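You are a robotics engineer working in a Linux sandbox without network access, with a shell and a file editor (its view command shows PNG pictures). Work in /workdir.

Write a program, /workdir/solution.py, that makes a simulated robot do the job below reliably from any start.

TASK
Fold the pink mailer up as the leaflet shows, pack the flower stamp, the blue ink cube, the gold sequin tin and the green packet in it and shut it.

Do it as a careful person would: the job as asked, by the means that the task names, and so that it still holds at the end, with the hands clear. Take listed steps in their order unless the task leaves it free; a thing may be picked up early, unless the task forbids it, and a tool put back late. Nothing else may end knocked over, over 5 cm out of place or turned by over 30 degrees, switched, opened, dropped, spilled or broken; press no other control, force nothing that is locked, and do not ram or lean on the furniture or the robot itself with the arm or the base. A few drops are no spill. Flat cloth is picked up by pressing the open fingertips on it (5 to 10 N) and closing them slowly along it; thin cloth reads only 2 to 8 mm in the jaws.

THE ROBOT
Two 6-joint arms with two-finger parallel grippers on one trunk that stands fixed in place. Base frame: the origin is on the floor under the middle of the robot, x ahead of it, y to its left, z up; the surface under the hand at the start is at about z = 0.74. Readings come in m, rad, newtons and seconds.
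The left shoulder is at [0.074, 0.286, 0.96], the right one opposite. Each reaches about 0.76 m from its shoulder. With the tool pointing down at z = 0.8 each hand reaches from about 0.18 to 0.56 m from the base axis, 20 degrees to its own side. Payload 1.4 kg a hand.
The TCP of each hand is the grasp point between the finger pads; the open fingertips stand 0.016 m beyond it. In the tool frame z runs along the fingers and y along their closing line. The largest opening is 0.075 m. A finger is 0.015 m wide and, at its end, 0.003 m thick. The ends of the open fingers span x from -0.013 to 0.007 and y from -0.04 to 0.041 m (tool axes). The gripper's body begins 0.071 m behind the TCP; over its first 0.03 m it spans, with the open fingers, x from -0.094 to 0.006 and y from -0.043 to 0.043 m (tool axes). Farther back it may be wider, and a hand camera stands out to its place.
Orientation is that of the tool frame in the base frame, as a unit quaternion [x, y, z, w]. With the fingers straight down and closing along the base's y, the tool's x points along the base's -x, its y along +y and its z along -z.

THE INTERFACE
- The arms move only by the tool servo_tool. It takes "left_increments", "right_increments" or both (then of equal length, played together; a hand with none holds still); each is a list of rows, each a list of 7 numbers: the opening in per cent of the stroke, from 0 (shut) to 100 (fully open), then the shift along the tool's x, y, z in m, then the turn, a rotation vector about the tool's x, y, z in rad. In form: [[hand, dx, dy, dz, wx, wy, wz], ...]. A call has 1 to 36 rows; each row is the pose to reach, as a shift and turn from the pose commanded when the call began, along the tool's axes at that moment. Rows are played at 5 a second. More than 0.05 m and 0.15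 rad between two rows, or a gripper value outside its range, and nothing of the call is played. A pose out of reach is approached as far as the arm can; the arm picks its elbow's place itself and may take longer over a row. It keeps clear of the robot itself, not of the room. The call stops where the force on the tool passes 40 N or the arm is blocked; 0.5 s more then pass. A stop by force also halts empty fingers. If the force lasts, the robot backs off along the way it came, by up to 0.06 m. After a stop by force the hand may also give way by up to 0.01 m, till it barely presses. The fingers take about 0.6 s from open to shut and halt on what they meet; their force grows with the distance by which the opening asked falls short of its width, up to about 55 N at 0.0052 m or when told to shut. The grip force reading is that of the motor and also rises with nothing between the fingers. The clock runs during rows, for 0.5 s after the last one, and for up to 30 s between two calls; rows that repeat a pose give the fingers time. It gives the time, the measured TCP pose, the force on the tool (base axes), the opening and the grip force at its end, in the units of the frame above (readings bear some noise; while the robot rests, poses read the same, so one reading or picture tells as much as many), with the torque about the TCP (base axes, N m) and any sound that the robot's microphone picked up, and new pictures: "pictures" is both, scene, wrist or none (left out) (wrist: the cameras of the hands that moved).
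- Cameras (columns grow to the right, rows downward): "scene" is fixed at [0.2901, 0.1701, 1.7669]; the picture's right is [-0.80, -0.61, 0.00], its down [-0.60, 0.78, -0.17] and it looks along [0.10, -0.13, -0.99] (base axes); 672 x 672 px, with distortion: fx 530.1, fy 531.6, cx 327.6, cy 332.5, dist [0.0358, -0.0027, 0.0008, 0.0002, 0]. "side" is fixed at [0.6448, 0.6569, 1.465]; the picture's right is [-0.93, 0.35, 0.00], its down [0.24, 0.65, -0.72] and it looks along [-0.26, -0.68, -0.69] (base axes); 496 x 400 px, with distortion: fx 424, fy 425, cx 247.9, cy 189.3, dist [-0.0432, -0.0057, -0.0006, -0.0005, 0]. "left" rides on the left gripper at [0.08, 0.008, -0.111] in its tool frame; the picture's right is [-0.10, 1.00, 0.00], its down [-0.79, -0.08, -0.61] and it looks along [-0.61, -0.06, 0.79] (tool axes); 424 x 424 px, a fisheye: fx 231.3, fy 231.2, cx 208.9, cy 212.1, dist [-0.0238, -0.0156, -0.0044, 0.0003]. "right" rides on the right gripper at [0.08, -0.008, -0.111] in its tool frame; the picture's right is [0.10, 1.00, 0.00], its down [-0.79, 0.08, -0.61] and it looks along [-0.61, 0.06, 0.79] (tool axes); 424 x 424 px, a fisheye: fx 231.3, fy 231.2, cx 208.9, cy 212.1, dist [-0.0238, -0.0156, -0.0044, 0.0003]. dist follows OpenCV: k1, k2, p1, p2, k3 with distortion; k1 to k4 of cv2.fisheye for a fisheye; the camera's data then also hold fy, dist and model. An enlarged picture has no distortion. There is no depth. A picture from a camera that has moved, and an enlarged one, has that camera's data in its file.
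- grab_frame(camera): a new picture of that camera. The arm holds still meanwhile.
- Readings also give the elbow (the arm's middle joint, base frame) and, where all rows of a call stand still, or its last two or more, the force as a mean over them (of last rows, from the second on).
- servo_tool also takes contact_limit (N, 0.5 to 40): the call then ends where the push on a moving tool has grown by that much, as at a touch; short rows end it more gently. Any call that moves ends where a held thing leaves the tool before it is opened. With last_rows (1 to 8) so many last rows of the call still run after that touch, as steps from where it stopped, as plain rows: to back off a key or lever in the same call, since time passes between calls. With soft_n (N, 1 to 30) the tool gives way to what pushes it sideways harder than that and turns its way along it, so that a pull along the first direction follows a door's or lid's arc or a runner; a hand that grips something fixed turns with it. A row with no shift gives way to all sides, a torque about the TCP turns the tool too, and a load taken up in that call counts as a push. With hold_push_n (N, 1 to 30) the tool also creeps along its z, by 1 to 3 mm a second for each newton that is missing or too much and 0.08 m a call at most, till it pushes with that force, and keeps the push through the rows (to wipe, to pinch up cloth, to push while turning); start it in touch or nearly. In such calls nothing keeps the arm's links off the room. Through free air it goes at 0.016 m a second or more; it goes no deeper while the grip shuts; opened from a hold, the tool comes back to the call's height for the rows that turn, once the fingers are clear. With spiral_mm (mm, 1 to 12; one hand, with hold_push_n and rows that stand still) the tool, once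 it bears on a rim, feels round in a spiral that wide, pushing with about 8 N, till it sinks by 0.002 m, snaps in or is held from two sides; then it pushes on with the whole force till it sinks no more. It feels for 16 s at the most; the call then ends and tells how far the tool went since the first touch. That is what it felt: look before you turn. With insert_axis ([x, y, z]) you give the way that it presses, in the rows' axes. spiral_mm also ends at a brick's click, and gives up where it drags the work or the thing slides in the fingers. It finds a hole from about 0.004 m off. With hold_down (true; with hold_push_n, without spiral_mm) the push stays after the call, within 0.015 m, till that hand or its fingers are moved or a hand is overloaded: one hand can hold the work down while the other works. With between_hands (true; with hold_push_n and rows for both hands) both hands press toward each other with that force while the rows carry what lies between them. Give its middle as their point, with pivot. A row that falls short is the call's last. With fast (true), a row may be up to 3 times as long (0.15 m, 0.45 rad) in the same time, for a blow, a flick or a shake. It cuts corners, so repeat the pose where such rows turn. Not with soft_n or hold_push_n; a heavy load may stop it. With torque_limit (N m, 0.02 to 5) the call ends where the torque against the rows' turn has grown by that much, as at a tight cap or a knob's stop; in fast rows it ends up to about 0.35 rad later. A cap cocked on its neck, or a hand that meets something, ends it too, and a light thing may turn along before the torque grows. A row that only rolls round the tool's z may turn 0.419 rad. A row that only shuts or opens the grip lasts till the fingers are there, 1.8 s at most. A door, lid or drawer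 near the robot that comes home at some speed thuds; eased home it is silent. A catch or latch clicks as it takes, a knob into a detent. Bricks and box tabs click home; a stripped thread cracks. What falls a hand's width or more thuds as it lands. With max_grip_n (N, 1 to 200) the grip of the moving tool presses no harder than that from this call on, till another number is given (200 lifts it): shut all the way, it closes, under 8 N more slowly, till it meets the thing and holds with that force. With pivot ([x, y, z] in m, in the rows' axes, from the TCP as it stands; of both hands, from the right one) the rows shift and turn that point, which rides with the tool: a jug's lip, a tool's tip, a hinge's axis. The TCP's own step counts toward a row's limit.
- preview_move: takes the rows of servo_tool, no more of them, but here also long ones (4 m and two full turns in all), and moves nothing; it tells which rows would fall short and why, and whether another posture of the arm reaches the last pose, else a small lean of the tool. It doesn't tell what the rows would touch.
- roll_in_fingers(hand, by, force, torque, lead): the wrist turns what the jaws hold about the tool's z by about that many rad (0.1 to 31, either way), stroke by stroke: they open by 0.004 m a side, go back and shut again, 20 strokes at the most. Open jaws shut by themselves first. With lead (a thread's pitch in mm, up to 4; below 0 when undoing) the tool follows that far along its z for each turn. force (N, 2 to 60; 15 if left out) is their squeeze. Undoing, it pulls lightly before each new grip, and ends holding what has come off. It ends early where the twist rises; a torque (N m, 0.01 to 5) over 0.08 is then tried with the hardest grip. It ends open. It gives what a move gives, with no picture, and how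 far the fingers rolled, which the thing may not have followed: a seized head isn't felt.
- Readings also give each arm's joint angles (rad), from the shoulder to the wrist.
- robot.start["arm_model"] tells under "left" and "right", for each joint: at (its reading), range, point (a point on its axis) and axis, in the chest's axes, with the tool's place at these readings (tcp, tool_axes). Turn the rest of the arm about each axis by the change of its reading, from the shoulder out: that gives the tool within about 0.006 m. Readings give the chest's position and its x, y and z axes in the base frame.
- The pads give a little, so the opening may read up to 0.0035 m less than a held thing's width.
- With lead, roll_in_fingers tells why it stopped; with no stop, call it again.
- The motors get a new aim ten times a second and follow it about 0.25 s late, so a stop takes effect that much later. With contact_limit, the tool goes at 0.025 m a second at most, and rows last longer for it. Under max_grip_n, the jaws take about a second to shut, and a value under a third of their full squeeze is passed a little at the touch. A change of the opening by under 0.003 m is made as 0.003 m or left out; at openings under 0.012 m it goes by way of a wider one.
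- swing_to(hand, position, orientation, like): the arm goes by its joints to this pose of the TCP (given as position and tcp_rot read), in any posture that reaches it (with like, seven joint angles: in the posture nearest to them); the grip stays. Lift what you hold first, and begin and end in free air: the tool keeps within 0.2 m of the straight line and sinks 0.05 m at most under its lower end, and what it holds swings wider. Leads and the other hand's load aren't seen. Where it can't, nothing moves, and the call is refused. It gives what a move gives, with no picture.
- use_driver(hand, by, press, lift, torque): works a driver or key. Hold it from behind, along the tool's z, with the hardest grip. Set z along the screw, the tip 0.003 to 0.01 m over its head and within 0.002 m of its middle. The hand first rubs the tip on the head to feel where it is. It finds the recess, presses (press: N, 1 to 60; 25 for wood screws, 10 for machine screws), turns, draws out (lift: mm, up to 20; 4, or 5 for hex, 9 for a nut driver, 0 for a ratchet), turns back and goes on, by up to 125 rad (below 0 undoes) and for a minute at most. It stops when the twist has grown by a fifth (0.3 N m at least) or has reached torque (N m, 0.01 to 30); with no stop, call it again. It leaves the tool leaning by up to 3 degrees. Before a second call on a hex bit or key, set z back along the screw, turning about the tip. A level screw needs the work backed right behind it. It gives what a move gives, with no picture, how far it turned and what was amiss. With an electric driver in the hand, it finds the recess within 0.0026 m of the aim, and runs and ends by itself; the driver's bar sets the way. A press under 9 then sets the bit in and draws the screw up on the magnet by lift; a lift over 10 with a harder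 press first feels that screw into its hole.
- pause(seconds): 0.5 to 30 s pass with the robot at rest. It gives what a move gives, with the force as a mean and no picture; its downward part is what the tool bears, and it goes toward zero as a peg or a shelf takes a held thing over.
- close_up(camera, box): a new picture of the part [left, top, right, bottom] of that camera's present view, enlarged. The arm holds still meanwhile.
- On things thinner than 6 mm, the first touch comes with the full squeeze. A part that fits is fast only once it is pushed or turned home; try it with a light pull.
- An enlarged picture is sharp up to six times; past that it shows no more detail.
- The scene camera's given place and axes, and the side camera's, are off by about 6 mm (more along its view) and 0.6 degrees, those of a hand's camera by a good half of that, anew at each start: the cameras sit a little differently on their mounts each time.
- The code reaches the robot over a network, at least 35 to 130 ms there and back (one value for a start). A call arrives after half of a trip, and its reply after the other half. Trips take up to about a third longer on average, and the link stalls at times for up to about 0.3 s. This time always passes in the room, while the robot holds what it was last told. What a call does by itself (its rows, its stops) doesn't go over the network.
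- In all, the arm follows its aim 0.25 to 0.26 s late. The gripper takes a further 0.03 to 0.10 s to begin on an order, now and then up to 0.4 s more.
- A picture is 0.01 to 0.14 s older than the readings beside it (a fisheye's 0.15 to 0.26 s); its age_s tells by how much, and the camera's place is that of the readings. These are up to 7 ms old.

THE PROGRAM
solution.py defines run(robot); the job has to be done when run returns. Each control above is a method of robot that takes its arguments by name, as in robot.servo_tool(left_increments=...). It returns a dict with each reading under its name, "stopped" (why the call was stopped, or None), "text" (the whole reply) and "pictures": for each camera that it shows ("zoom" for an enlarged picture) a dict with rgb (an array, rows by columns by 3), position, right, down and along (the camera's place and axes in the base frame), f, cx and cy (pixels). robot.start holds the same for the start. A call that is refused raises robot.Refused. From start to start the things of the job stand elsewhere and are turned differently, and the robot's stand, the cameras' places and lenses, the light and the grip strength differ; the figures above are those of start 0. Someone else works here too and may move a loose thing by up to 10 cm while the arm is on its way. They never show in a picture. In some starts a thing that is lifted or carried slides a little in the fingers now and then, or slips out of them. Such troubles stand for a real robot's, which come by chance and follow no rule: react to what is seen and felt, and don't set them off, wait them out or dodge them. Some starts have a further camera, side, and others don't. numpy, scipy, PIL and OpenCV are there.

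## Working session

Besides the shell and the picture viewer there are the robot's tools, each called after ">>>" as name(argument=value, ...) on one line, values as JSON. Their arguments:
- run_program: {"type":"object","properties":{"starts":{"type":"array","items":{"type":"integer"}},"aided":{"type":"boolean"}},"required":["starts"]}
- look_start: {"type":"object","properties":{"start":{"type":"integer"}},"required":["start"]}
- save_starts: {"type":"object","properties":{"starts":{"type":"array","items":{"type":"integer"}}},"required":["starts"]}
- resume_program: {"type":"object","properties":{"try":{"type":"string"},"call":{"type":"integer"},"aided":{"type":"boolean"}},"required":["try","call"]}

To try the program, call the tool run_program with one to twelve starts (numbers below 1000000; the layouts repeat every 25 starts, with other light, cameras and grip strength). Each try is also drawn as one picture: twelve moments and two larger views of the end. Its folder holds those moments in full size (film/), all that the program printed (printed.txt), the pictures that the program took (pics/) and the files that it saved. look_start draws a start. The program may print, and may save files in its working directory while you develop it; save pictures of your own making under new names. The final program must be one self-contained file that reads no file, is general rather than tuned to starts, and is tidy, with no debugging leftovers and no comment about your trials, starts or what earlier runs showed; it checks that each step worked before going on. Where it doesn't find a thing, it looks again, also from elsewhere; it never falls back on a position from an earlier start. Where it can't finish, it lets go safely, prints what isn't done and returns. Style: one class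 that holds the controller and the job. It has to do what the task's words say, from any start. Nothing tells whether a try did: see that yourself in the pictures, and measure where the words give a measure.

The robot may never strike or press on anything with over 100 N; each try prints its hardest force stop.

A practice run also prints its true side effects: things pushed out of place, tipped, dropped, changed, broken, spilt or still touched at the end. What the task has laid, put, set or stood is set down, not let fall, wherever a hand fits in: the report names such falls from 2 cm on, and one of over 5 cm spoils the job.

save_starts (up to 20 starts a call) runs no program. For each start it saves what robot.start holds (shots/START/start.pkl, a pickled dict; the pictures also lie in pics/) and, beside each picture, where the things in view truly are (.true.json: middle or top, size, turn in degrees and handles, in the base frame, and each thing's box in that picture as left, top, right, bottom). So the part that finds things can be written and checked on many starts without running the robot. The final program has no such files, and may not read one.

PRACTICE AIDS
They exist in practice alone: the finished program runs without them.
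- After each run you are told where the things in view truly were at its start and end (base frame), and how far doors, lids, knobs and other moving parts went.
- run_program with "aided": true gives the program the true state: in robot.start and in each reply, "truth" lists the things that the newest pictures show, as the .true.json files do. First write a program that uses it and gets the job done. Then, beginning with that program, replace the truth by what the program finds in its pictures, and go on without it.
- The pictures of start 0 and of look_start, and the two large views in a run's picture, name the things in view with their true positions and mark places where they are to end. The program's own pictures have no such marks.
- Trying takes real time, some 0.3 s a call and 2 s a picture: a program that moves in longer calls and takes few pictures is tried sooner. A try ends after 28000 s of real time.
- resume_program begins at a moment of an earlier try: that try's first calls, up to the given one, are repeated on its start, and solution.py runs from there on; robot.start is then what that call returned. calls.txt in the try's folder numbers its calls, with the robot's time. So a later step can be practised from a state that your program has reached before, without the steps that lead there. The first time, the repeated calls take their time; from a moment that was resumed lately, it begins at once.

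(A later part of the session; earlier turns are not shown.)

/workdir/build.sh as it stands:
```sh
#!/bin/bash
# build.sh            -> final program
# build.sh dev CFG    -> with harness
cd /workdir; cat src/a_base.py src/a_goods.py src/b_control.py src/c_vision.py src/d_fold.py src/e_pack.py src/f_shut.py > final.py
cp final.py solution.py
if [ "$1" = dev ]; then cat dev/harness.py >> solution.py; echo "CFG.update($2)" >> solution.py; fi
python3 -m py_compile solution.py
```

```bash
cd /workdir && cat src/e_pack.py src/f_shut.py; cat dev/harness.py
```

```text
    # -------------------------------------------------------------- packing

    def goods_view(self, camera):
        picture = self.picture(camera)
        return dict(self.view(picture), tints=tints(picture["colour"]))

    def see(self, name, view, shapes, middles):
        """Notes where a good lies, if a view shows it in one of some shapes near one of some places."""
        sight = np.inf if view["camera"] == "scene" else 330
        middles = [middle for middle in middles if np.linalg.norm((middle - view["place"])[:2]) < sight]
        if not middles:
            return False
        found = max((locate(view, shape, middles) for shape in shapes), key=lambda one: one.share)
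        expected = name in self.goods and np.linalg.norm(found.place - self.goods[name].place) < 15
        if found.share < (0.5 if expected else found.shape.least_share):
            return False
        self.goods[name] = found
        return True

    def see_again(self, name, view):
        return name in self.goods and self.see(name, view, [self.goods[name].shape], [self.goods[name].place])

    def find(self, *names):
        """Looks for goods; for those that stay hidden also from elsewhere, and then as they may have fallen."""
        views = []
        for poses in ({}, ASIDE, AHEAD, ABOVE):
            self.rest(*HANDS)
            if poses:
                self.travel({hand: [pose] for hand, pose in poses.items()}, step=45, swing=8, dwell=1)
            for camera in ("scene", "right", "left"):
                views.append(self.goods_view(camera))
                names = [name for name in names if not (self.see_again(name, views[-1])
                                                        or self.see(name, views[-1], [GOODS[name].upright], WHOLE_TABLE))]
                if not names:
                    return
        for name in names:
            if not (any(self.see(name, view, GOODS[name].fallen, WHOLE_TABLE) for view in views) or name in self.set_in):
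                raise RuntimeError(f"the {name} cannot be seen")

    def is_inside(self, name):
        x, y, _ = self.local("left", self.goods[name].place)
        return abs(x) < 56 and abs(y) < 86

    def box_points(self):
        return np.vstack([PANELS[name].rim @ turn.T + shift for name, (turn, shift) in self.panel_poses(self.state).items()])

    def choose_grip(self, name, box_points, hands=HANDS):
        """The best way to take a good: within reach, clear of box and other goods, and leaning as its slot asks."""
        seen, grips = self.goods[name], []
        others = [other.place + other.shape.height * Z + disc(max(other.shape.size))
                  for other in self.goods.values() if other is not seen]
        points = np.vstack([box_points - height * Z for height in (0, 45, 90)] + others)
        points = points[(np.linalg.norm((points - seen.place)[:, :2], axis=1) < 260) & (points[:, 2] > TABLE + 5)]
        for hand, yaw in itertools.product(hands, seen.yaw + np.arange(0, 360, 10)):
            off_course = abs(wrapped(yaw - bearing(seen.place - self.chains[hand].points[0])))
            askew = 0 if seen.shape.round else abs((yaw - seen.yaw + 45) % 90 - 45)
            if askew > 20 or off_course > 75 or (MIRROR[hand] @ seen.place)[1] < -130:
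                continue
            gap = min(FULL_GAP, max(seen.shape.size) + 20 + askew / 2)
            for pitch in sweep(0, 48, 4):
                height = 2.5 + 6 * np.sin(np.radians(pitch))
                tip, turn = seen.place + height * Z, Rz(yaw) @ Ry(-pitch) @ DOWN
                room = hand_clearance(tip, turn, gap, points) if len(points) else np.inf
                cramped = max(0, 8 - room) + max(0, 232 - (tip - 190 * turn[:, 2])[0])
                cost = 0.7 * abs(pitch - GOODS[name].pitch) + 1.5 * askew + 0.25 * off_course + 4 * cramped
                grips.append(SimpleNamespace(hand=hand, tip=tip, turn=turn, gap=gap, pitch=pitch,
                                             height=height, room=room, cost=cost))
        for hand in hands:
            self.use(hand, TIP)
        return next((grip for grip in sorted(grips, key=lambda grip: grip.cost)
                     if self.reaches(grip.hand, grip.tip, grip.turn, 3)), None)

    def go_round(self, hand, goal, **options):
        """Takes a hand to a waypoint in the base frame; once the lid stands, by a lane that passes its wing."""
        def in_lane(point):
            x, y, z = self.local(hand, point)
            return self.in_base(hand, at((min(x, 180), max(y, 250), z)))[0]

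        lane = [at(in_lane(self.aim(hand)[0])), at(in_lane(goal[0]), *goal[1:])] if self.locked else []
        self.travel({hand: lane + [goal]}, **options)

    def leave_goods(self, hand):
        self.rise(hand, 100)
        self.go_round(hand, self.in_base(hand, at((-10, 250, 130))), step=40)

    def approach(self, name):
        """Brings open fingers down round a good. Where it is not seen or felt to be, it is sought anew."""
        for number in range(6):
            grip, expected = self.choose_grip(name, self.box_points()), self.goods[name].place
            if grip is None:
                raise RuntimeError(f"the {name} is out of reach")
            self.rest(*HANDS)
            self.go_round(grip.hand, at(grip.tip + (60 + grip.pitch) * Z, grip.turn, grip.gap), step=40, swing=8, dwell=2)
            view = self.goods_view(grip.hand)
            seen = self.see_again(name, view)
            # The hand's slanted view tells little along its line of sight.
            sight, shift = expected - view["place"], self.goods[name].place - expected
            shift -= sight * (shift @ sight) / (sight @ sight)
            in_place = np.linalg.norm(shift) < 15
            if in_place and (seen or number > 1):
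                grip.tip = grip.tip + shift * (1, 1, 0)
                self.travel({grip.hand: [at(grip.tip + 30 * Z), at(grip.tip + 12 * Z), at(grip.tip + 4 * Z), at(grip.tip)]},
                            step=15, dwell=1)
                if self.borne(grip.hand) < 8 + 2 * number:
                    return grip
            self.leave_goods(grip.hand)
            if in_place:
                self.find(name)
        raise RuntimeError(f"the {name} is not where it is expected")

    def holds(self, grip):
        return max(12, grip.width - 8) < self.gap(grip.hand) < grip.width + 4

    def check_hold(self, grip):
        if not self.holds(grip):
            raise RuntimeError(f"the {grip.hand} hand does not hold the good")

    def set_down(self, grip, tip):
        """Lowers a held good till it bears, lets go of it and lifts the hand."""
        hand = grip.hand
        for height in (12, 5, 0, -3):
            self.travel({hand: [at(tip + height * Z)]}, step=8, dwell=1)
            if self.borne(hand) > 12:
                break
        self.check_hold(grip)
        self.travel({hand: [at(gap=min(FULL_GAP, grip.width + 9))]}, dwell=3, grip=200)
        self.rise(hand, 100)

    def carry(self, name, deliver):
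        """Picks a good up and has it delivered; after trouble it is set down where it was taken."""
        grip = self.approach(name)
        hand = grip.hand
        self.travel({hand: [at(gap=0)]}, dwell=5, grip=15)
        grip.width = self.gap(hand)
        grip.length = max(self.goods[name].shape.size, key=lambda side: abs(side - grip.width))
        try:
            self.check_hold(grip)
            self.travel({hand: [at(grip.tip + (85 if self.is_inside(name) and self.locked else 30) * Z)]}, step=15)
            self.check_hold(grip)
            deliver(name, grip)
        except RuntimeError:
            if self.holds(grip):
                self.rise(hand, 100)
                self.go_round(hand, at(grip.tip + 90 * Z, grip.turn))
                self.set_down(grip, grip.tip)
            self.leave_goods(hand)
            raise

    def park(self, name, grip):
        """Sets a held good down on a free spot on its hand's side."""
        wanted, options = {"left": ((340, 540), (sweep(320, 440, 20), sweep(520, 600, 20))),
                           "right": ((460, -280), (sweep(360, 560, 20), sweep(-400, -200, 20)))}[grip.hand]
        others = [other.place[:2] for its, other in self.goods.items() if its != name]
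        free = [(x, y) for x, y in itertools.product(*options) if np.linalg.norm(vec(x, y) - others, axis=1).min() > 90]
        x, y = min(free, key=lambda spot: np.linalg.norm(np.subtract(spot, wanted))
                   + 12 * max(0.0, 15 - self.clearance((*spot, 0), disc(100))))
        tip = vec(x, y, TABLE + grip.height)
        turn = Rz(bearing(tip - self.chains[grip.hand].points[0])) @ Ry(-min(grip.pitch, 40)) @ DOWN
        self.travel({grip.hand: [at(vec(440, (grip.tip[1] + y) / 2, tip[2] + 45)), at(tip + 30 * Z, turn)]})
        self.check_hold(grip)
        self.set_down(grip, tip)
        self.goods[name].place = vec(x, y, TABLE)

    def fetch_far_goods(self):
        """Moves goods aside that the raised lid would later shield from the hands."""
        origin, axes = table_pose(*self.places["pack"])
        poses = {name: panel_pose(name, back=90, lid=-25) for name in ("lid", "tuck", "left_wing", "right_wing")}
        lid = np.vstack([(PANELS[name].rim @ turn.T + shift) @ axes.T + origin for name, (turn, shift) in poses.items()])
        self.find(*GOODS)
        for name in sorted(GOODS, key=lambda name: self.goods[name].place[0]):
            side = "left" if self.goods[name].place[1] > origin[1] + 100 else "right"
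            grip = self.choose_grip(name, lid, [side])
            if grip is None or grip.room < 0:
                self.carry(name, self.park)
                self.find(name)

    def put_in(self, name, grip):
        """Takes a held good over the side wall and sets it down in its slot."""
        hand, good = grip.hand, GOODS[name]
        height = max(45, self.aim(hand)[0][2] - TABLE)
        self.go_round(hand, self.in_base(hand, at((-25, 220, height), Ry(-good.pitch))), dwell=1)
        self.check_hold(grip)
        self.look()
        slot = MIRROR[hand] @ vec(3 + good.row * (51 - grip.length / 2), 34 * good.column, 3 + grip.height)
        over = slot + vec(-10 * good.row, 0, 88)
        turn = self.posture(hand, (slot, over), (Rz(-yaw) @ Ry(-good.pitch - more) for more in (0, 5, 10) for yaw in (0, 8, 16)))
        self.go(hand, at((-25, 170, over[2]), turn), at(over * (0, 1, 1) - 25 * X), at(over))
        self.check_hold(grip)
        self.go(hand, at(over - 62 * Z), step=15)
        self.set_down(grip, self.in_base(hand, at(slot))[0])
        self.goods[name].place = self.in_base(hand, at(slot - grip.height * Z))[0]
        self.set_in.add(name)
        self.go(hand, at((-25, 100, 115)))

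    def pack(self, name):
        """Puts a good in the box. One that has fallen into it is set right if the fingers fit round it."""
        self.bring_near()
        self.find(name)
        if self.is_inside(name) and name not in self.set_in:
            self.set_in.add(name)
            grip = self.choose_grip(name, self.box_points())
            if grip is not None and grip.room > 0:
                self.carry(name, self.put_in)
        elif not self.is_inside(name):
            self.carry(name, self.put_in)
        self.find(name)
        if not self.is_inside(name):
            raise RuntimeError(f"the {name} is not in the box")

    # ------------------------------------------------------------ the lid

    def stand_on_side(self, hand):
        """Holds the box down clear of its wing: one fingertip on a side wall's top, the other against its outside."""
        turn, gap = Rx(-70), 16.0
        seat = vec(0, 90, 66) + turn @ Y * gap / 2
        self.use(hand, TIP)
        self.go(hand, at(seat + vec(0, 40, 35), turn, gap), at(seat + vec(0, 16, 8)))
        self.go(hand, at(seat + 8 * Z), step=5)
        self.lean(hand, seat, 17, -Z - 0.15 * Y)

    def lid_grip(self, lid, gap=None, away=0.0, radius=104.0):
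        turn = Ry(-max(lid, -10)) @ Rz(-90) @ Ry(-55)
        return at(on_panel("lid", vec(124.7 + radius, 42, 1.5), back=90, lid=lid) + away * turn[:, 2], turn, gap)

    def hold_lid(self, hand):
        lid = self.angle("lid")
        self.use(hand, TIP)
        self.go(hand, self.lid_grip(lid, 60, 100, 134), self.lid_grip(lid, 60, 60, 112), self.lid_grip(lid))
        self.pinch(hand, [at(gap=20)], 40, 0.8, 6)

    def fold_wing(self, hand):
        """Pushes a wing in and far round while the other hand holds the lid."""
        holder, lid = OTHER[hand], 6.0

        def behind(angle, force=0.0, out=0.0):
            turn, shift = panel_pose("left_wing", back=90, lid=lid, left_wing=angle)
            return at(turn @ vec(198.7, 127.4, -2.5) + shift + out * Y,
                      Ry(-lid - np.interp(angle, (60, 150), (0, 22))) @ Rz(-90) @ Ry(-55), 0, force * turn[:, 2])

        if self.angle("lid") < -8:
            self.bring_near()
            self.stand_on_side(hand)
            self.hold_lid(holder)
            self.go(holder, *(self.lid_grip(angle) for angle in (0, 12, 22, 12, lid)))
            self.withdraw(hand, 65)
        else:
            self.hold_lid(holder)
            self.go(holder, self.lid_grip(lid))
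        self.use(hand, TIP)
        self.go(hand, behind(-25, out=70), behind(-25))
        self.go(hand, *(behind(a, 1) for a in sweep(-10, 90, 15)), *(behind(a, 1.5) for a in sweep(102, 160, 12)), step=15, dwell=1)
        self.wait(5)
        self.go(hand, *(behind(a) for a in sweep(143, 75, 17)), behind(75, out=70))
        self.go(holder, self.lid_grip(0))
        self.release(holder, 100)
        self.rest(*HANDS)
        self.assume_angles({"lid": -2, f"{hand}_wing": 89})
        self.look(lid=(-24, 16), **{f"{hand}_wing": (0, 104)})
        if self.angle(f"{hand}_wing") < 75:
            raise RuntimeError(f"the {hand} wing is not in")

    def bend_tuck(self):
        """Bends the tuck flap over by its corner."""
        def grip(tuck, gap=None, away=0.0, lid=None):
            lid = np.interp(tuck, (0, 60), (0, -10)) if lid is None else lid
            turn = Ry(-lid - tuck) @ Rz(-90) @ Ry(-52)
            return at(on_panel("tuck", vec(275.8, 52, 1.5), back=90.5, lid=lid, tuck=tuck) + away * turn[:, 2], turn, gap)

        tuck, lid = self.angle("tuck"), self.angle("lid")
        self.use("left", TIP)
        self.go("left", grip(tuck, 50, 90, lid), grip(tuck, 50, 0, lid))
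        self.pinch("left", [at(gap=20)], 40, 0.8, 6)
        self.go("left", *map(grip, sweep(tuck, 96, 10)), dwell=1)
        self.go("left", *map(grip, sweep(86, 44, 11)))
        self.go("left", grip(44, 20), dwell=2, grip=200)
        self.go("left", grip(44, 20, 70))
        self.assume_angles({"lid": -6, "tuck": 44})

    def close_lid(self):
        """Steers the tuck flap over with one finger, pinches it in across the lid's edge and presses the lid down."""
        lid_rest, tuck_rest = self.angle("lid"), self.angle("tuck")
        ajar = np.clip(lid_rest, 34, 52)

        def on_tuck(lid, tuck, radius, above=0.0):
            return on_panel("tuck", vec(243.8 + radius, -5, -above), back=90.5, lid=lid, tuck=tuck)

        def on_lid(lid, above=0.0):
            return on_panel("lid", vec(208.8, -5, -above), back=90.5, lid=lid)

        def span(near, far, push):
            across = far - near
            return at((near + far) / 2, Ry(-bearing(across[::2])) @ Rz(-90) @ Ry(-35), np.linalg.norm(across), push)

        def resistance(lid, tuck):
            """The force at the finger that the two creases take."""
            square = crease_torque(tuck, tuck_rest) / 42
            along = (crease_torque(lid, lid_rest) - square * (42 + 119 * np.cos(np.radians(tuck)))) / (119 * np.sin(np.radians(tuck)))
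            return Ry(-90 - lid - tuck) @ vec(along, 0, square)

        def steering(lid, tuck, above=0.0, share=0.8):
            slope = np.interp(min(lid, 34) + tuck, (40, 75, 100, 132), (0, -14, -14, 2)) + max(0.0, lid - 34)
            near = on_tuck(lid, tuck, 42, above)
            return span(near, near + Ry(-slope) @ X * np.interp(tuck, (65, 98), (75, 62)), share * resistance(lid, tuck))

        def pinching(lid, push=NONE):
            return span(on_tuck(lid, 126, 33), on_lid(lid), 1.2 * Ry(-90 - lid) @ Z + push)

        def pressing(lid, force, above=0.0):
            return span(on_lid(lid, above) - Ry(-8) @ X * 66, on_lid(lid, above), -force * Z)

        self.use("left", HEEL)
        self.go("left", steering(lid_rest, tuck_rest, 32, 0), steering(lid_rest, tuck_rest, 4, 0))
        stops = [(lid_rest, tuck_rest), (max(lid_rest, 20), tuck_rest + 5), (ajar - 1, max(tuck_rest + 10, 64)), (ajar + 1, 82), (ajar, 98)]
        for a, b in zip(stops, stops[1:]):
            self.go("left", *(steering(*angles) for angles in np.linspace(a, b, 5)[1:]), step=10)
            self.check_way("left")
        self.go("left", span(on_tuck(ajar, 103, 41), on_lid(ajar), 0.6 * resistance(ajar, 100)), step=4, dwell=1)
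        self.go("left", pinching(ajar + 2, X - Z), step=4, dwell=2)
        for lids in np.array_split(sweep(ajar + 6, 70, 4), 2):
            self.check_way("left", 22)
            self.go("left", *map(pinching, lids), step=6)
        self.go("left", pinching(70), pressing(72, 1), step=6, swing=3.5, dwell=1)
        for lid in (80, 86, 90, 92, 94, 96, 98):
            self.check_way("left")
            self.go("left", pressing(lid, 2), step=5, dwell=1)
            if self.borne("left") > 10:
                break
        self.withdraw("right", 40)
        self.rest("right")
        self.wait(8)
        self.go("left", pressing(88, 0), pressing(82, 0), pressing(82, 0, 70), step=10)
        self.rest("left")

    def shut(self):
        if self.angle("lid") > 85:
            return
        self.stand_on_side("right")
        self.look(lid=(-24, 60))
        if self.angle("tuck") < 30:
            self.bend_tuck()
            self.look(lid=(-24, 20), tuck=(12, 60))
        if self.angle("tuck") < 30:
            raise RuntimeError("the tuck flap does not stay bent")
        self.close_lid()
        self.assume_angles({"lid": 91, "tuck": 89})
        self.look(lid=(-24, 92), tuck=(36, 92))
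        if self.angle("lid") < 85:
            raise RuntimeError("the lid does not stay shut")

    # ------------------------------------------------------------- the job

    def steps(self):
        """Each step, and the hinges that trouble with it may leave anywhere between two angles."""
        def ears(hand):
            return {"back": (56, 100), f"{hand}_front_ear": (-48, 100), f"{hand}_back_ear": (-48, 100)}

        def wall(hand):
            return {f"{hand}_outer": (0, 92), f"{hand}_top": (0, 60), f"{hand}_inner": (0, 68)}

        def wing(hand):
            return {"lid": (-28, 20), f"{hand}_wing": (-24, 104)}

        return [("finding the blank", {}, self.survey),
                ("fetching far goods", {}, self.fetch_far_goods),
                ("laying the blank out", {}, self.lay_out),
                ("the back wall", {"back": (0, 100), "lid": (-28, 4), "front": (0, 48), "left_wing": (-8, 48)}, self.fold_back),
                ("the front wall", {"front": (0, 100)}, self.fold_front),
                *((f"the {hand} ears", ears(hand), self.fold_ears, hand) for hand in ("left", "right")),
                *((f"the {hand} wall", wall(hand), self.fold_side, hand) for hand in ("right", "left")),
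                ("bringing the box near", {}, self.bring_near),
                *((f"packing the {name}", {}, self.pack, name) for name in GOODS),
                *((f"the {hand} wing", wing(hand), self.fold_wing, hand) for hand in ("right", "left")),
                ("shutting the lid", {"lid": (-24, 92), "tuck": (0, 92)}, self.shut)]

    def attempt(self, title, loose, step, *arguments):
        """Does a step; after trouble it lets go, looks again and tries anew."""
        for number in range(4):
            try:
                if number and self.places:
                    self.look(**loose)
                step(*arguments)
                return True
            except RuntimeError as trouble:
                print(f"Trouble with {title}: {trouble}.")
                self.let_go()
        return False

    def run(self):
        steps = self.steps()
        for number, step in enumerate(steps):
            if not self.attempt(*step):
                print("Not done: " + ", ".join(title for title, *_ in steps[number:]) + ".")
                return
        print("The mailer is folded, packed and shut.")


def run(robot):
    Packer(robot).run()

# ======================= dev harness
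import pickle, os, time, traceback, sys
CFG=dict(resume=None,stop=None,cheat=False,retry=True,trace=False,dump=True)
np.set_printoptions(precision=1, suppress=True, linewidth=170)
TRUE={'front':'front wall','back':'back wall','lid':'lid','tuck':'tuck flap'}
for _h in HANDS: TRUE.update({f'{_h}_front_ear':f'{_h} front ear',f'{_h}_back_ear':f'{_h} back ear',f'{_h}_outer':f'{_h} outer wall',f'{_h}_top':f'{_h} wall top',f'{_h}_inner':f'{_h} inner wall',f'{_h}_wing':f'{_h} lid wing'})
def short(n): return ''.join(w[0] for w in n.split('_')).upper() if '_' in n else n
class Done(BaseException): pass
class Dev(Packer):
    def __init__(s,robot):
        s.n=0; s.truth={}; s.shots=[]; s.nlook=0
        if CFG['resume']:
            cands=CFG['resume'] if isinstance(CFG['resume'],list) else [CFG['resume']]
            def miss(c):
                r=pickle.load(open(f'/workdir/runs/{c[0]}/state_{c[1]}.pkl','rb'))['reading']
                return sum(np.linalg.norm(np.subtract(r[k],robot.start[k])) for k in ('left_position','right_position'))+1e-4*abs(r['t']-robot.start['t'])
            run_,k=min(cands,key=miss); print('resumed',run_,k); s.__dict__.update(pickle.load(open(f'/workdir/runs/{run_}/state_{k}.pkl','rb'))); s.robot=robot; s.shots=[]
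            s.reading.update(robot.start); s.__dict__.setdefault('goods',{}); s.__dict__.setdefault('set_in',set()); [g.__dict__.setdefault('shape',GOODS[n].upright) for n,g in s.goods.items()]; s.locked=set(s.__dict__.get('locked',[])); s.locked|={'front','back'} if s.locked else set(); s.index=CFG.get('index',s.index)
        else: Packer.__init__(s,robot); s.index=0
        s.note(robot.start); s.log=open('log.txt','w',buffering=1); s.t0=time.time()
    def say(s,*a,loud=False):
        print(*a,file=s.log)
        if loud: print(*a)
    def note(s,r):
        for t in r.get('truth') or []: s.truth[t['name']]=dict(t,n=s.n)
    def call(s,name,**kw):
        if CFG['trace'] and name=='servo_tool' and s.index in CFG['trace']: kw['pictures']='both'
        try: r=Packer.call(s,name,**kw)
        finally: s.n+=1
        s.note(r)
        if r.get('stopped'): s.say('   STOP',s.n,r['stopped'][:120])
        if CFG.get('text') and name=='servo_tool': s.say('   TEXT',r['text'][:400].replace('\n',' | '))
        if r.get('heard'): s.say('   heard',s.n,r['heard'])
        return r
    def travel(s,ways,**kw):
        try: Packer.travel(s,ways,**kw)
        finally:
            f=sys._getframe(1)
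            while f.f_code.co_name in('go','together','go_round'): f=f.f_back
            o,B=s.box_pose()
            for h in ways:
                p,R=s.spot(h); a,Ra=s.aim(h)
                s.say(f'#{s.n} t={s.reading["t"]} {f.f_code.co_name} {h[0]} tip={(p-o)@B} err={(p-a)@B} rot={np.degrees(np.linalg.norm(rotvec(R@Ra.T))):.1f} F={np.array(s.reading[h+"_contact_force"])@B} gap={s.gap(h):.1f} q={np.round(np.degrees(s.read_joints(h))).astype(int)}')
            if CFG['trace'] and s.index in CFG['trace']: s.say('      true',' '.join(f'{short(n)}={a:.0f}' for n,a in s.true_angles(1).items() if abs(a)>2),s.true_box())
    def true_angles(s,age=4):
        return {n:s.truth['pink mailer '+k]['now'] for n,k in TRUE.items() if s.truth.get('pink mailer '+k,{'n':-99})['n']>s.n-age}
    def true_box(s):
        m=s.truth.get('pink mailer'); return None if not m else vec(1000*m['centre'][0],1000*m['centre'][1],wrapped(m['yaw']+90),m['tilt'])
    def picture(s,*a,**k):
        p=Packer.picture(s,*a,**k); s.shots=s.shots[-2:]+[p]; return p
    def fit(s,pictures,reaches):
        r=Packer.fit(s,pictures,reaches); s.share=r[2]; return r
    def look(s,**loose):
        before=s.state.copy(),s.covariance.copy(); t0=time.time(); s.share=-1
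        try: Packer.look(s,**loose)
        finally:
            t=s.true_angles(); tb=s.true_box()
            s.say(f'  look{s.nlook} #{s.n} share={s.share:.2f} box={s.box_place()}',f'd={s.box_place()-tb[:3]} tilt={tb[3]}' if tb is not None else '',
                ' '.join(f'{short(n)}={s.angle(n):.0f}'+(f'/{t[n]:.0f}' if n in t else '') for n in HINGES if n in loose or abs(s.angle(n)-t.get(n,s.angle(n)))>5),loud=CFG.get('loud',True))
            s.say('     all',' '.join(f'{short(n)}={s.angle(n):.0f}'+(f'/{t[n]:.0f}' if n in t else '') for n in HINGES if abs(s.angle(n))>2 or abs(t.get(n,0))>2),f'{time.time()-t0:.1f}s')
            if CFG['dump']:
                pickle.dump(dict(before=before,after=s.state.copy(),loose=loose,true=t,box=tb,chains=s.chains,step=s.index,pics=[{k:v for k,v in p.items() if k not in('colour','light','pink')} for p in s.shots]),open(f'look_{s.nlook:02d}.pkl','wb'))
            s.nlook+=1
            if CFG['cheat']: s.assume_angles(t,1)
    def see(s,name,view,shapes,middles):
        t0=time.time(); r=Packer.see(s,name,view,shapes,middles); t=s.truth.get(name)
        if r:
            g=s.goods[name]; d='' if not t else f"d={g.place[:2]-1000*np.array(t['centre'][:2])} dyaw={(g.yaw-t['yaw']+45)%90-45:.0f} foot={t['foot_top_z'][0]} tilt={t['tilt']} age={s.n-t['n']}"
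            s.say(f'   see {name} #{s.n} {view["camera"]} {g.share:.2f} {g.place} {g.yaw} h={g.shape.height:.0f}',d,f'{time.time()-t0:.1f}s')
        else: s.say(f'   see {name} #{s.n} {view["camera"]} none ({len(middles)})',t and (t['centre'],t['tilt'],s.n-t['n']))
        return r
    def let_go(s):
        s.say(traceback.format_exc()[-700:])
        if not CFG['retry']: raise Done
        Packer.let_go(s)
    def run(s):
        steps=s.steps()
        try:
            while s.index<len(steps):
                d={k:v for k,v in s.__dict__.items() if k not in('robot','log','shots')}; d['reading']={k:v for k,v in s.reading.items() if k not in('pictures','truth')}
                pickle.dump(d,open(f'state_{s.index}.pkl','wb'))
                s.say(f'== {s.index} {steps[s.index][0]} @{s.n} t={s.reading["t"]} real={time.time()-s.t0:.0f}',loud=True)
                if s.index==CFG['stop']: break
                if not s.attempt(*steps[s.index]): print('GAVE UP'); break
                if s.index==0: s.say('  ',{k:v.tolist() for k,v in s.places.items()},s.box_place(),s.true_box(),loud=True)
                s.index+=1
        except Done: pass
def run(robot): Dev(robot).run()
```

```bash
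cd /workdir && ./build.sh dev "resume=('102_start18',3),stop=4,loud=True" && grep -n "== " runs/102_start18/log.txt | head
```

```text
1:== 0 finding the blank @0 t=0.0 real=0
13:== 1 fetching far goods @22 t=20.3 real=46
28:== 2 laying the blank out @29 t=35.0 real=75
57:== 3 the back wall @51 t=59.2 real=130
```

>>> resume_program(try="102_start18", call=51, aided=true)

```text
start 18: the program ran to its end; ended at 178 s after 74 calls; force stops 0; side effects: none; picture: runs/112_start18/film.png
truly, at the start (base frame, m): pink mailer middle [0.406, 0.087, 0.741], turned -104.0 degrees; flower stamp middle [0.485, -0.135, 0.757], turned -140.0 degrees; pink mailer inside top [0.41, 0.086, 0.743], turned -104.0 degrees; blue ink cube middle [0.526, -0.195, 0.757], turned -154.0 degrees; gold sequin tin middle [0.568, -0.256, 0.757], turned -146.0 degrees; green packet middle [0.609, -0.316, 0.757], turned -142.0 degrees; pink mailer right front ear middle [0.288, -0.011, 0.741], turned to -0.0 degrees (shut 90.0, open 0.0); pink mailer front wall middle [0.316, 0.108, 0.741], turned to 0.0 degrees (shut 90.0, open 0.0); pink mailer right outer wall middle [0.376, -0.04, 0.741], turned to 0.0 degrees (shut 90.0, open 0.0); pink mailer right inner wall middle [0.359, -0.107, 0.741], turned to 0.0 degrees (shut 90.0, open 0.0); pink mailer right wall top middle [0.367, -0.074, 0.741], turned to 0.0 degrees (shut 90.0, open 0.0); pink mailer left front ear middle [0.346, 0.227, 0.741], turned to -0.0 degrees (shut 90.0, open 0.0); pink mailer right back ear middle [0.466, -0.054, 0.741], turned to 0.0 degrees (shut 90.0, open 0.0); pink mailer back wall middle [0.497, 0.065, 0.741], turned to -0.0 degrees (shut 90.0, open 0.0); pink mailer left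 outer wall middle [0.437, 0.213, 0.741], turned to 0.0 degrees (shut 90.0, open 0.0); pink mailer left wall top middle [0.445, 0.247, 0.741], turned to 0.0 degrees (shut 90.0, open 0.0)
truly, at the end (base frame, m): pink mailer middle [0.412, 0.183, 0.742], turned -84.0 degrees; flower stamp middle [0.491, -0.132, 0.757], turned -141.0 degrees; pink mailer inside top [0.416, 0.183, 0.743], turned -84.0 degrees; blue ink cube middle [0.53, -0.193, 0.757], turned -155.0 degrees; gold sequin tin middle [0.571, -0.255, 0.757], turned -147.0 degrees; green packet middle [0.61, -0.316, 0.757], turned -143.0 degrees; pink mailer left lid wing middle [0.482, 0.301, 0.861], turned to 1.4 degrees (shut 90.0, open 0.0); pink mailer right lid wing middle [0.506, 0.082, 0.861], turned to 0.3 degrees (shut 90.0, open 0.0); pink mailer left inner wall middle [0.391, 0.381, 0.742], turned to -0.0 degrees (shut 90.0, open 0.0); pink mailer right inner wall middle [0.434, -0.015, 0.741], turned to 0.2 degrees (shut 90.0, open 0.0); pink mailer left wall top middle [0.395, 0.347, 0.742], turned to 0.0 degrees (shut 90.0, open 0.0); pink mailer right wall top middle [0.43, 0.019, 0.742], turned to -0.2 degrees (shut 90.0, open 0.0); pink mailer left outer wall middle [0.398, 0.312, 0.742], turned to 0.2 degrees (shut 90.0, open 0.0); pink mailer right outer wall middle [0.426, 0.054, 0.742], turned to 0.0 degrees (shut 90.0, open 0.0); pink mailer left back ear middle [0.477, 0.307, 0.772], turned to -36.7 degrees (shut 90.0, open 0.0); pink mailer left front ear middle [0.312, 0.295, 0.757], turned to 1.0 degrees (shut 90.0, open 0.0)
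truly, parts that move: pink mailer right front ear turns from 90 (shut) to 0 (open) degrees: -0 at the start, -0 to 0.4 on the way, 0.3 at the end; pink mailer front wall turns from 90 (shut) to 0 (open) degrees: 0 at the start, -0.2 to 66.3 on the way, 30.4 at the end; pink mailer right outer wall turns from 90 (shut) to 0 (open) degrees: 0 at the start, -12.5 to 0.6 on the way, 0 at the end; pink mailer right inner wall turns from 90 (shut) to 0 (open) degrees: 0 at the start, 0 to 5.8 on the way, 0.2 at the end; pink mailer right wall top turns from 90 (shut) to 0 (open) degrees: 0 at the start, -0.2 to 3.6 on the way, -0.2 at the end; pink mailer left front ear turns from 90 (shut) to 0 (open) degrees: -0 at the start, -0 to 1 on the way, 1 at the end; pink mailer right back ear turns from 90 (shut) to 0 (open) degrees: 0 at the start, -71 to 0.3 on the way, -36.7 at the end; pink mailer back wall turns from 90 (shut) to 0 (open) degrees: -0 at the start, -0.1 to 79.1 on the way, 45.7 at the end
resumed 102_start18 3
== 3 the back wall @51 t=59.6 real=0
  look4 #59 share=0.90 box=[381.5 180.    6.2] d=[0.5 6.  0.2] tilt=0.0 
  look5 #67 share=0.90 box=[381.5 178.2   5.9] d=[-0.5  6.2 -0.1] tilt=0.0 LW=9/9
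  look6 #71 share=0.90 box=[381.3 178.    5.9] d=[-0.7  6.  -0.1] tilt=0.0 
  look7 #79 share=0.87 box=[381.8 173.8   5.1] d=[-0.2  5.8  0.1] tilt=0.0 LW=33/30
  look8 #94 share=0.78 box=[383.5 170.7   5.9] d=[ 0.5  5.7 -0.1] tilt=1.0 front=29/31
  look9 #106 share=0.89 box=[407.5 186.5   7. ] d=[-0.5  4.5 -0. ] tilt=0.0 back=47/46
  look10 #125 share=0.96 box=[411.9 187.3   6. ] d=[-0.1  4.3 -0. ] tilt=0.0 back=92 lid=-23
== 4 the front wall @125 t=177.6 real=241
```

```bash
cd /workdir && cp -r src src_113 && ./build.sh dev "loud=False"
```

```text
(no output)
```

>>> run_program(starts=[1000,1001,1002,1003,1004,1005,1006,1008,1009,1010,1018,1024], aided=false)

```text
start 1000: the program ran to its end; ended at 757 s after 461 calls; force stops 0; side effects: none; picture: runs/113_start1000/film.png
truly, at the start (base frame, m): pink mailer middle [0.308, 0.145, 0.741], turned -109.0 degrees; flower stamp middle [0.435, -0.31, 0.757], turned 41.0 degrees; pink mailer inside top [0.312, 0.144, 0.743], turned -109.0 degrees; blue ink cube middle [0.393, -0.25, 0.757], turned 27.0 degrees; gold sequin tin middle [0.35, -0.189, 0.757], turned 35.0 degrees; green packet middle [0.308, -0.13, 0.757], turned 39.0 degrees; pink mailer right outer wall middle [0.265, 0.023, 0.741], turned to 0.0 degrees (shut 90.0, open 0.0); swap goods board middle [0.372, -0.22, 0.744], turned 35.0 degrees; pink mailer right wall top middle [0.254, -0.01, 0.741], turned to 0.0 degrees (shut 90.0, open 0.0); pink mailer right inner wall middle [0.242, -0.043, 0.741], turned to 0.0 degrees (shut 90.0, open 0.0); pink mailer right front ear middle [0.181, 0.06, 0.741], turned to -0.0 degrees (shut 90.0, open 0.0); pink mailer right back ear middle [0.354, -0.001, 0.741], turned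 to 0.0 degrees (shut 90.0, open 0.0); pink mailer front wall middle [0.22, 0.176, 0.741], turned to 0.0 degrees (shut 90.0, open 0.0); pink mailer back wall middle [0.396, 0.115, 0.741], turned to -0.0 degrees (shut 90.0, open 0.0); pink mailer right lid wing middle [0.447, -0.02, 0.741], turned to 0.0 degrees (shut 90.0, open 0.0); pink mailer lid middle [0.482, 0.084, 0.741], turned to -0.0 degrees (shut 90.0, open 0.0)
truly, at the end (base frame, m): pink mailer middle [0.403, 0.071, 0.741], turned -83.0 degrees; flower stamp middle [0.428, 0.107, 0.751], turned 6.0 degrees; pink mailer inside top [0.407, 0.071, 0.743], turned -83.0 degrees; blue ink cube middle [0.447, 0.042, 0.751], turned 6.0 degrees; gold sequin tin middle [0.378, 0.1, 0.751], turned 27.0 degrees; green packet middle [0.388, 0.034, 0.751], turned 4.0 degrees; pink mailer right wall top middle [0.414, -0.024, 0.804], turned to 90.9 degrees (shut 90.0, open 0.0); pink mailer left wall top middle [0.392, 0.165, 0.804], turned to 92.3 degrees (shut 90.0, open 0.0); pink mailer left outer wall middle [0.392, 0.169, 0.773], turned to 89.6 degrees (shut 90.0, open 0.0); pink mailer right outer wall middle [0.414, -0.027, 0.773], turned to 89.6 degrees (shut 90.0, open 0.0); pink mailer right lid wing middle [0.413, -0.016, 0.779], turned to 89.2 degrees (shut 90.0, open 0.0); pink mailer right inner wall middle [0.413, -0.02, 0.773], turned to 88.4 degrees (shut 90.0, open 0.0); pink mailer left inner wall middle [0.392, 0.162, 0.773], turned to 87.0 degrees (shut 90.0, open 0.0); pink mailer left lid wing middle [0.394, 0.157, 0.779], turned to 92.0 degrees (shut 90.0, open 0.0); pink mailer left front ear middle [0.358, 0.161, 0.772], turned to 89.5 degrees (shut 90.0, open 0.0); pink mailer left back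 ear middle [0.425, 0.169, 0.771], turned to 89.6 degrees (shut 90.0, open 0.0)
truly, parts that move: pink mailer right outer wall turns from 90 (shut) to 0 (open) degrees: 0 at the start, -13.7 to 90.4 on the way, 89.6 at the end; pink mailer right wall top turns from 90 (shut) to 0 (open) degrees: 0 at the start, -0.3 to 98.5 on the way, 90.9 at the end; pink mailer right inner wall turns from 90 (shut) to 0 (open) degrees: 0 at the start, 0 to 108 on the way, 88.4 at the end; pink mailer right front ear turns from 90 (shut) to 0 (open) degrees: -0 at the start, -66.4 to 153.9 on the way, 89.5 at the end; pink mailer right back ear turns from 90 (shut) to 0 (open) degrees: 0 at the start, -69.8 to 145.6 on the way, 89.6 at the end; pink mailer front wall turns from 90 (shut) to 0 (open) degrees: 0 at the start, 0 to 157.3 on the way, 89.5 at the end; pink mailer back wall turns from 90 (shut) to 0 (open) degrees: -0 at the start, -0.1 to 92.2 on the way, 91.1 at the end; pink mailer right lid wing turns from 90 (shut) to 0 (open) degrees: 0 at the start, 0 to 153 on the way, 89.2 at the end
== 0 finding the blank @0 t=0.0 real=0
   {'fold': [410.0, 130.0, 10.0], 'flat': [355.0, 190.0, 8.0], 'pack': [405.0, 60.0, 8.0]} [315.5 148.2 -18.6] None
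== 1 fetching far goods @22 t=20.1 real=42
== 2 laying the blank out @29 t=35.3 real=69
== 3 the back wall @40 t=49.5 real=102
== 4 the front wall @101 t=152.5 real=311
== 5 the left ears @121 t=188.7 real=363
== 6 the right ears @143 t=241.5 real=489
== 7 the right wall @164 t=292.1 real=605
== 8 the left wall @210 t=362.2 real=767
== 9 bringing the box near @249 t=424.0 real=896
== 10 packing the flower stamp @264 t=444.4 real=929
== 11 packing the blue ink cube @291 t=482.0 real=979
== 12 packing the gold sequin tin @323 t=527.1 real=1049
== 13 packing the green packet @355 t=572.6 real=1115
== 14 the right wing @383 t=610.4 real=1168
== 15 the left wing @407 t=654.3 real=1257
== 16 shutting the lid @421 t=682.4 real=1306

start 1001: the program ran to its end; ended at 757 s after 458 calls; force stops 0; side effects: none; picture: runs/113_start1001/film.png
truly, at the start (base frame, m): pink mailer middle [0.326, 0.139, 0.741], turned -107.0 degrees; flower stamp middle [0.449, -0.343, 0.757], turned 68.0 degrees; pink mailer inside top [0.33, 0.138, 0.743], turned -107.0 degrees; blue ink cube middle [0.385, -0.309, 0.757], turned 54.0 degrees; gold sequin tin middle [0.32, -0.274, 0.757], turned 62.0 degrees; green packet middle [0.255, -0.239, 0.757], turned 66.0 degrees; pink mailer right outer wall middle [0.287, 0.015, 0.741], turned to 0.0 degrees (shut 90.0, open 0.0); pink mailer right front ear middle [0.202, 0.049, 0.741], turned to -0.0 degrees (shut 90.0, open 0.0); pink mailer right wall top middle [0.277, -0.018, 0.741], turned to 0.0 degrees (shut 90.0, open 0.0); pink mailer right inner wall middle [0.267, -0.051, 0.741], turned to 0.0 degrees (shut 90.0, open 0.0); pink mailer front wall middle [0.237, 0.167, 0.741], turned to 0.0 degrees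 (shut 90.0, open 0.0); pink mailer right back ear middle [0.377, -0.005, 0.741], turned to 0.0 degrees (shut 90.0, open 0.0); swap goods board middle [0.352, -0.291, 0.744], turned 62.0 degrees; pink mailer back wall middle [0.415, 0.111, 0.741], turned to -0.0 degrees (shut 90.0, open 0.0); pink mailer right lid wing middle [0.47, -0.021, 0.741], turned to 0.0 degrees (shut 90.0, open 0.0); pink mailer left front ear middle [0.275, 0.283, 0.741], turned to -0.0 degrees (shut 90.0, open 0.0)
truly, at the end (base frame, m): pink mailer middle [0.432, 0.07, 0.741], turned -83.0 degrees; flower stamp middle [0.464, 0.109, 0.751], turned 98.0 degrees; pink mailer inside top [0.435, 0.071, 0.743], turned -83.0 degrees; blue ink cube middle [0.476, 0.041, 0.751], turned 97.0 degrees; gold sequin tin middle [0.401, 0.098, 0.751], turned 59.0 degrees; green packet middle [0.415, 0.032, 0.751], turned 8.0 degrees; pink mailer left wall top middle [0.419, 0.165, 0.804], turned to 92.3 degrees (shut 90.0, open 0.0); pink mailer left outer wall middle [0.419, 0.168, 0.773], turned to 89.6 degrees (shut 90.0, open 0.0); pink mailer right wall top middle [0.444, -0.024, 0.805], turned to 89.7 degrees (shut 90.0, open 0.0); pink mailer left front ear middle [0.385, 0.16, 0.772], turned to 89.5 degrees (shut 90.0, open 0.0); pink mailer left lid wing middle [0.421, 0.156, 0.779], turned to 91.2 degrees (shut 90.0, open 0.0); pink mailer left inner wall middle [0.42, 0.161, 0.773], turned to 87.0 degrees (shut 90.0, open 0.0); pink mailer left back ear middle [0.452, 0.169, 0.771], turned to 89.6 degrees (shut 90.0, open 0.0); pink mailer right outer wall middle [0.444, -0.027, 0.773], turned to 89.6 degrees (shut 90.0, open 0.0); pink mailer right front ear middle [0.41, -0.029, 0.772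], turned to 89.5 degrees (shut 90.0, open 0.0); pink mailer right lid wing middle [0.444, -0.016, 0.779], turned to 89.6 degrees (shut 90.0, open 0.0)
truly, parts that move: pink mailer right outer wall turns from 90 (shut) to 0 (open) degrees: 0 at the start, -11.3 to 90.4 on the way, 89.6 at the end; pink mailer right front ear turns from 90 (shut) to 0 (open) degrees: -0 at the start, -61.5 to 154.2 on the way, 89.5 at the end; pink mailer right wall top turns from 90 (shut) to 0 (open) degrees: 0 at the start, -0.3 to 99.4 on the way, 89.7 at the end; pink mailer right inner wall turns from 90 (shut) to 0 (open) degrees: 0 at the start, 0 to 109.7 on the way, 89.7 at the end; pink mailer front wall turns from 90 (shut) to 0 (open) degrees: 0 at the start, 0 to 155.8 on the way, 89.5 at the end; pink mailer right back ear turns from 90 (shut) to 0 (open) degrees: 0 at the start, -69.6 to 146.8 on the way, 89.5 at the end; pink mailer back wall turns from 90 (shut) to 0 (open) degrees: -0 at the start, -0.1 to 92.2 on the way, 89.3 at the end; pink mailer right lid wing turns from 90 (shut) to 0 (open) degrees: 0 at the start, 0 to 153.3 on the way, 89.6 at the end
== 0 finding the blank @0 t=0.0 real=0
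   {'fold': [410.0, 120.0, 7.0], 'flat': [345.0, 140.0, 4.0], 'pack': [405.0, 60.0, 8.0]} [319.1 141.9 -17.4] None
== 1 fetching far goods @22 t=20.3 real=45
== 2 laying the blank out @29 t=36.1 real=82
== 3 the back wall @40 t=50.0 real=111
== 4 the front wall @102 t=154.9 real=319
== 5 the left ears @122 t=191.4 real=372
== 6 the right ears @143 t=241.4 real=483
== 7 the right wall @164 t=292.3 real=592
== 8 the left wall @209 t=362.1 real=755
== 9 bringing the box near @248 t=423.8 real=882
== 10 packing the flower stamp @263 t=443.9 real=914
== 11 packing the blue ink cube @295 t=494.3 real=986
== 12 packing the gold sequin tin @322 t=532.3 real=1039
== 13 packing the green packet @349 t=569.1 real=1092
== 14 the right wing @376 t=605.5 real=1154
== 15 the left wing @400 t=650.0 real=1247
== 16 shutting the lid @414 t=677.9 real=1299

start 1002: the program ran to its end; ended at 752 s after 452 calls; force stops 0; side effects: none; picture: runs/113_start1002/film.png
truly, at the start (base frame, m): pink mailer middle [0.369, 0.15, 0.741], turned -109.0 degrees; flower stamp middle [0.366, -0.232, 0.757], turned -55.0 degrees; pink mailer inside top [0.373, 0.149, 0.743], turned -109.0 degrees; blue ink cube middle [0.43, -0.197, 0.757], turned -69.0 degrees; gold sequin tin middle [0.495, -0.161, 0.757], turned -61.0 degrees; green packet middle [0.559, -0.126, 0.757], turned -57.0 degrees; swap goods board middle [0.462, -0.179, 0.744], turned -61.0 degrees; pink mailer right front ear middle [0.243, 0.064, 0.741], turned to -0.0 degrees (shut 90.0, open 0.0); pink mailer right inner wall middle [0.305, -0.038, 0.741], turned to 0.0 degrees (shut 90.0, open 0.0); pink mailer right outer wall middle [0.327, 0.027, 0.741], turned to 0.0 degrees (shut 90.0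, open 0.0); pink mailer right wall top middle [0.316, -0.006, 0.741], turned to 0.0 degrees (shut 90.0, open 0.0); pink mailer front wall middle [0.281, 0.18, 0.741], turned to 0.0 degrees (shut 90.0, open 0.0); pink mailer right back ear middle [0.416, 0.005, 0.741], turned to 0.0 degrees (shut 90.0, open 0.0); pink mailer right lid wing middle [0.509, -0.014, 0.741], turned to 0.0 degrees (shut 90.0, open 0.0); pink mailer back wall middle [0.457, 0.12, 0.741], turned to -0.0 degrees (shut 90.0, open 0.0); pink mailer left front ear middle [0.321, 0.296, 0.741], turned to -0.0 degrees (shut 90.0, open 0.0)
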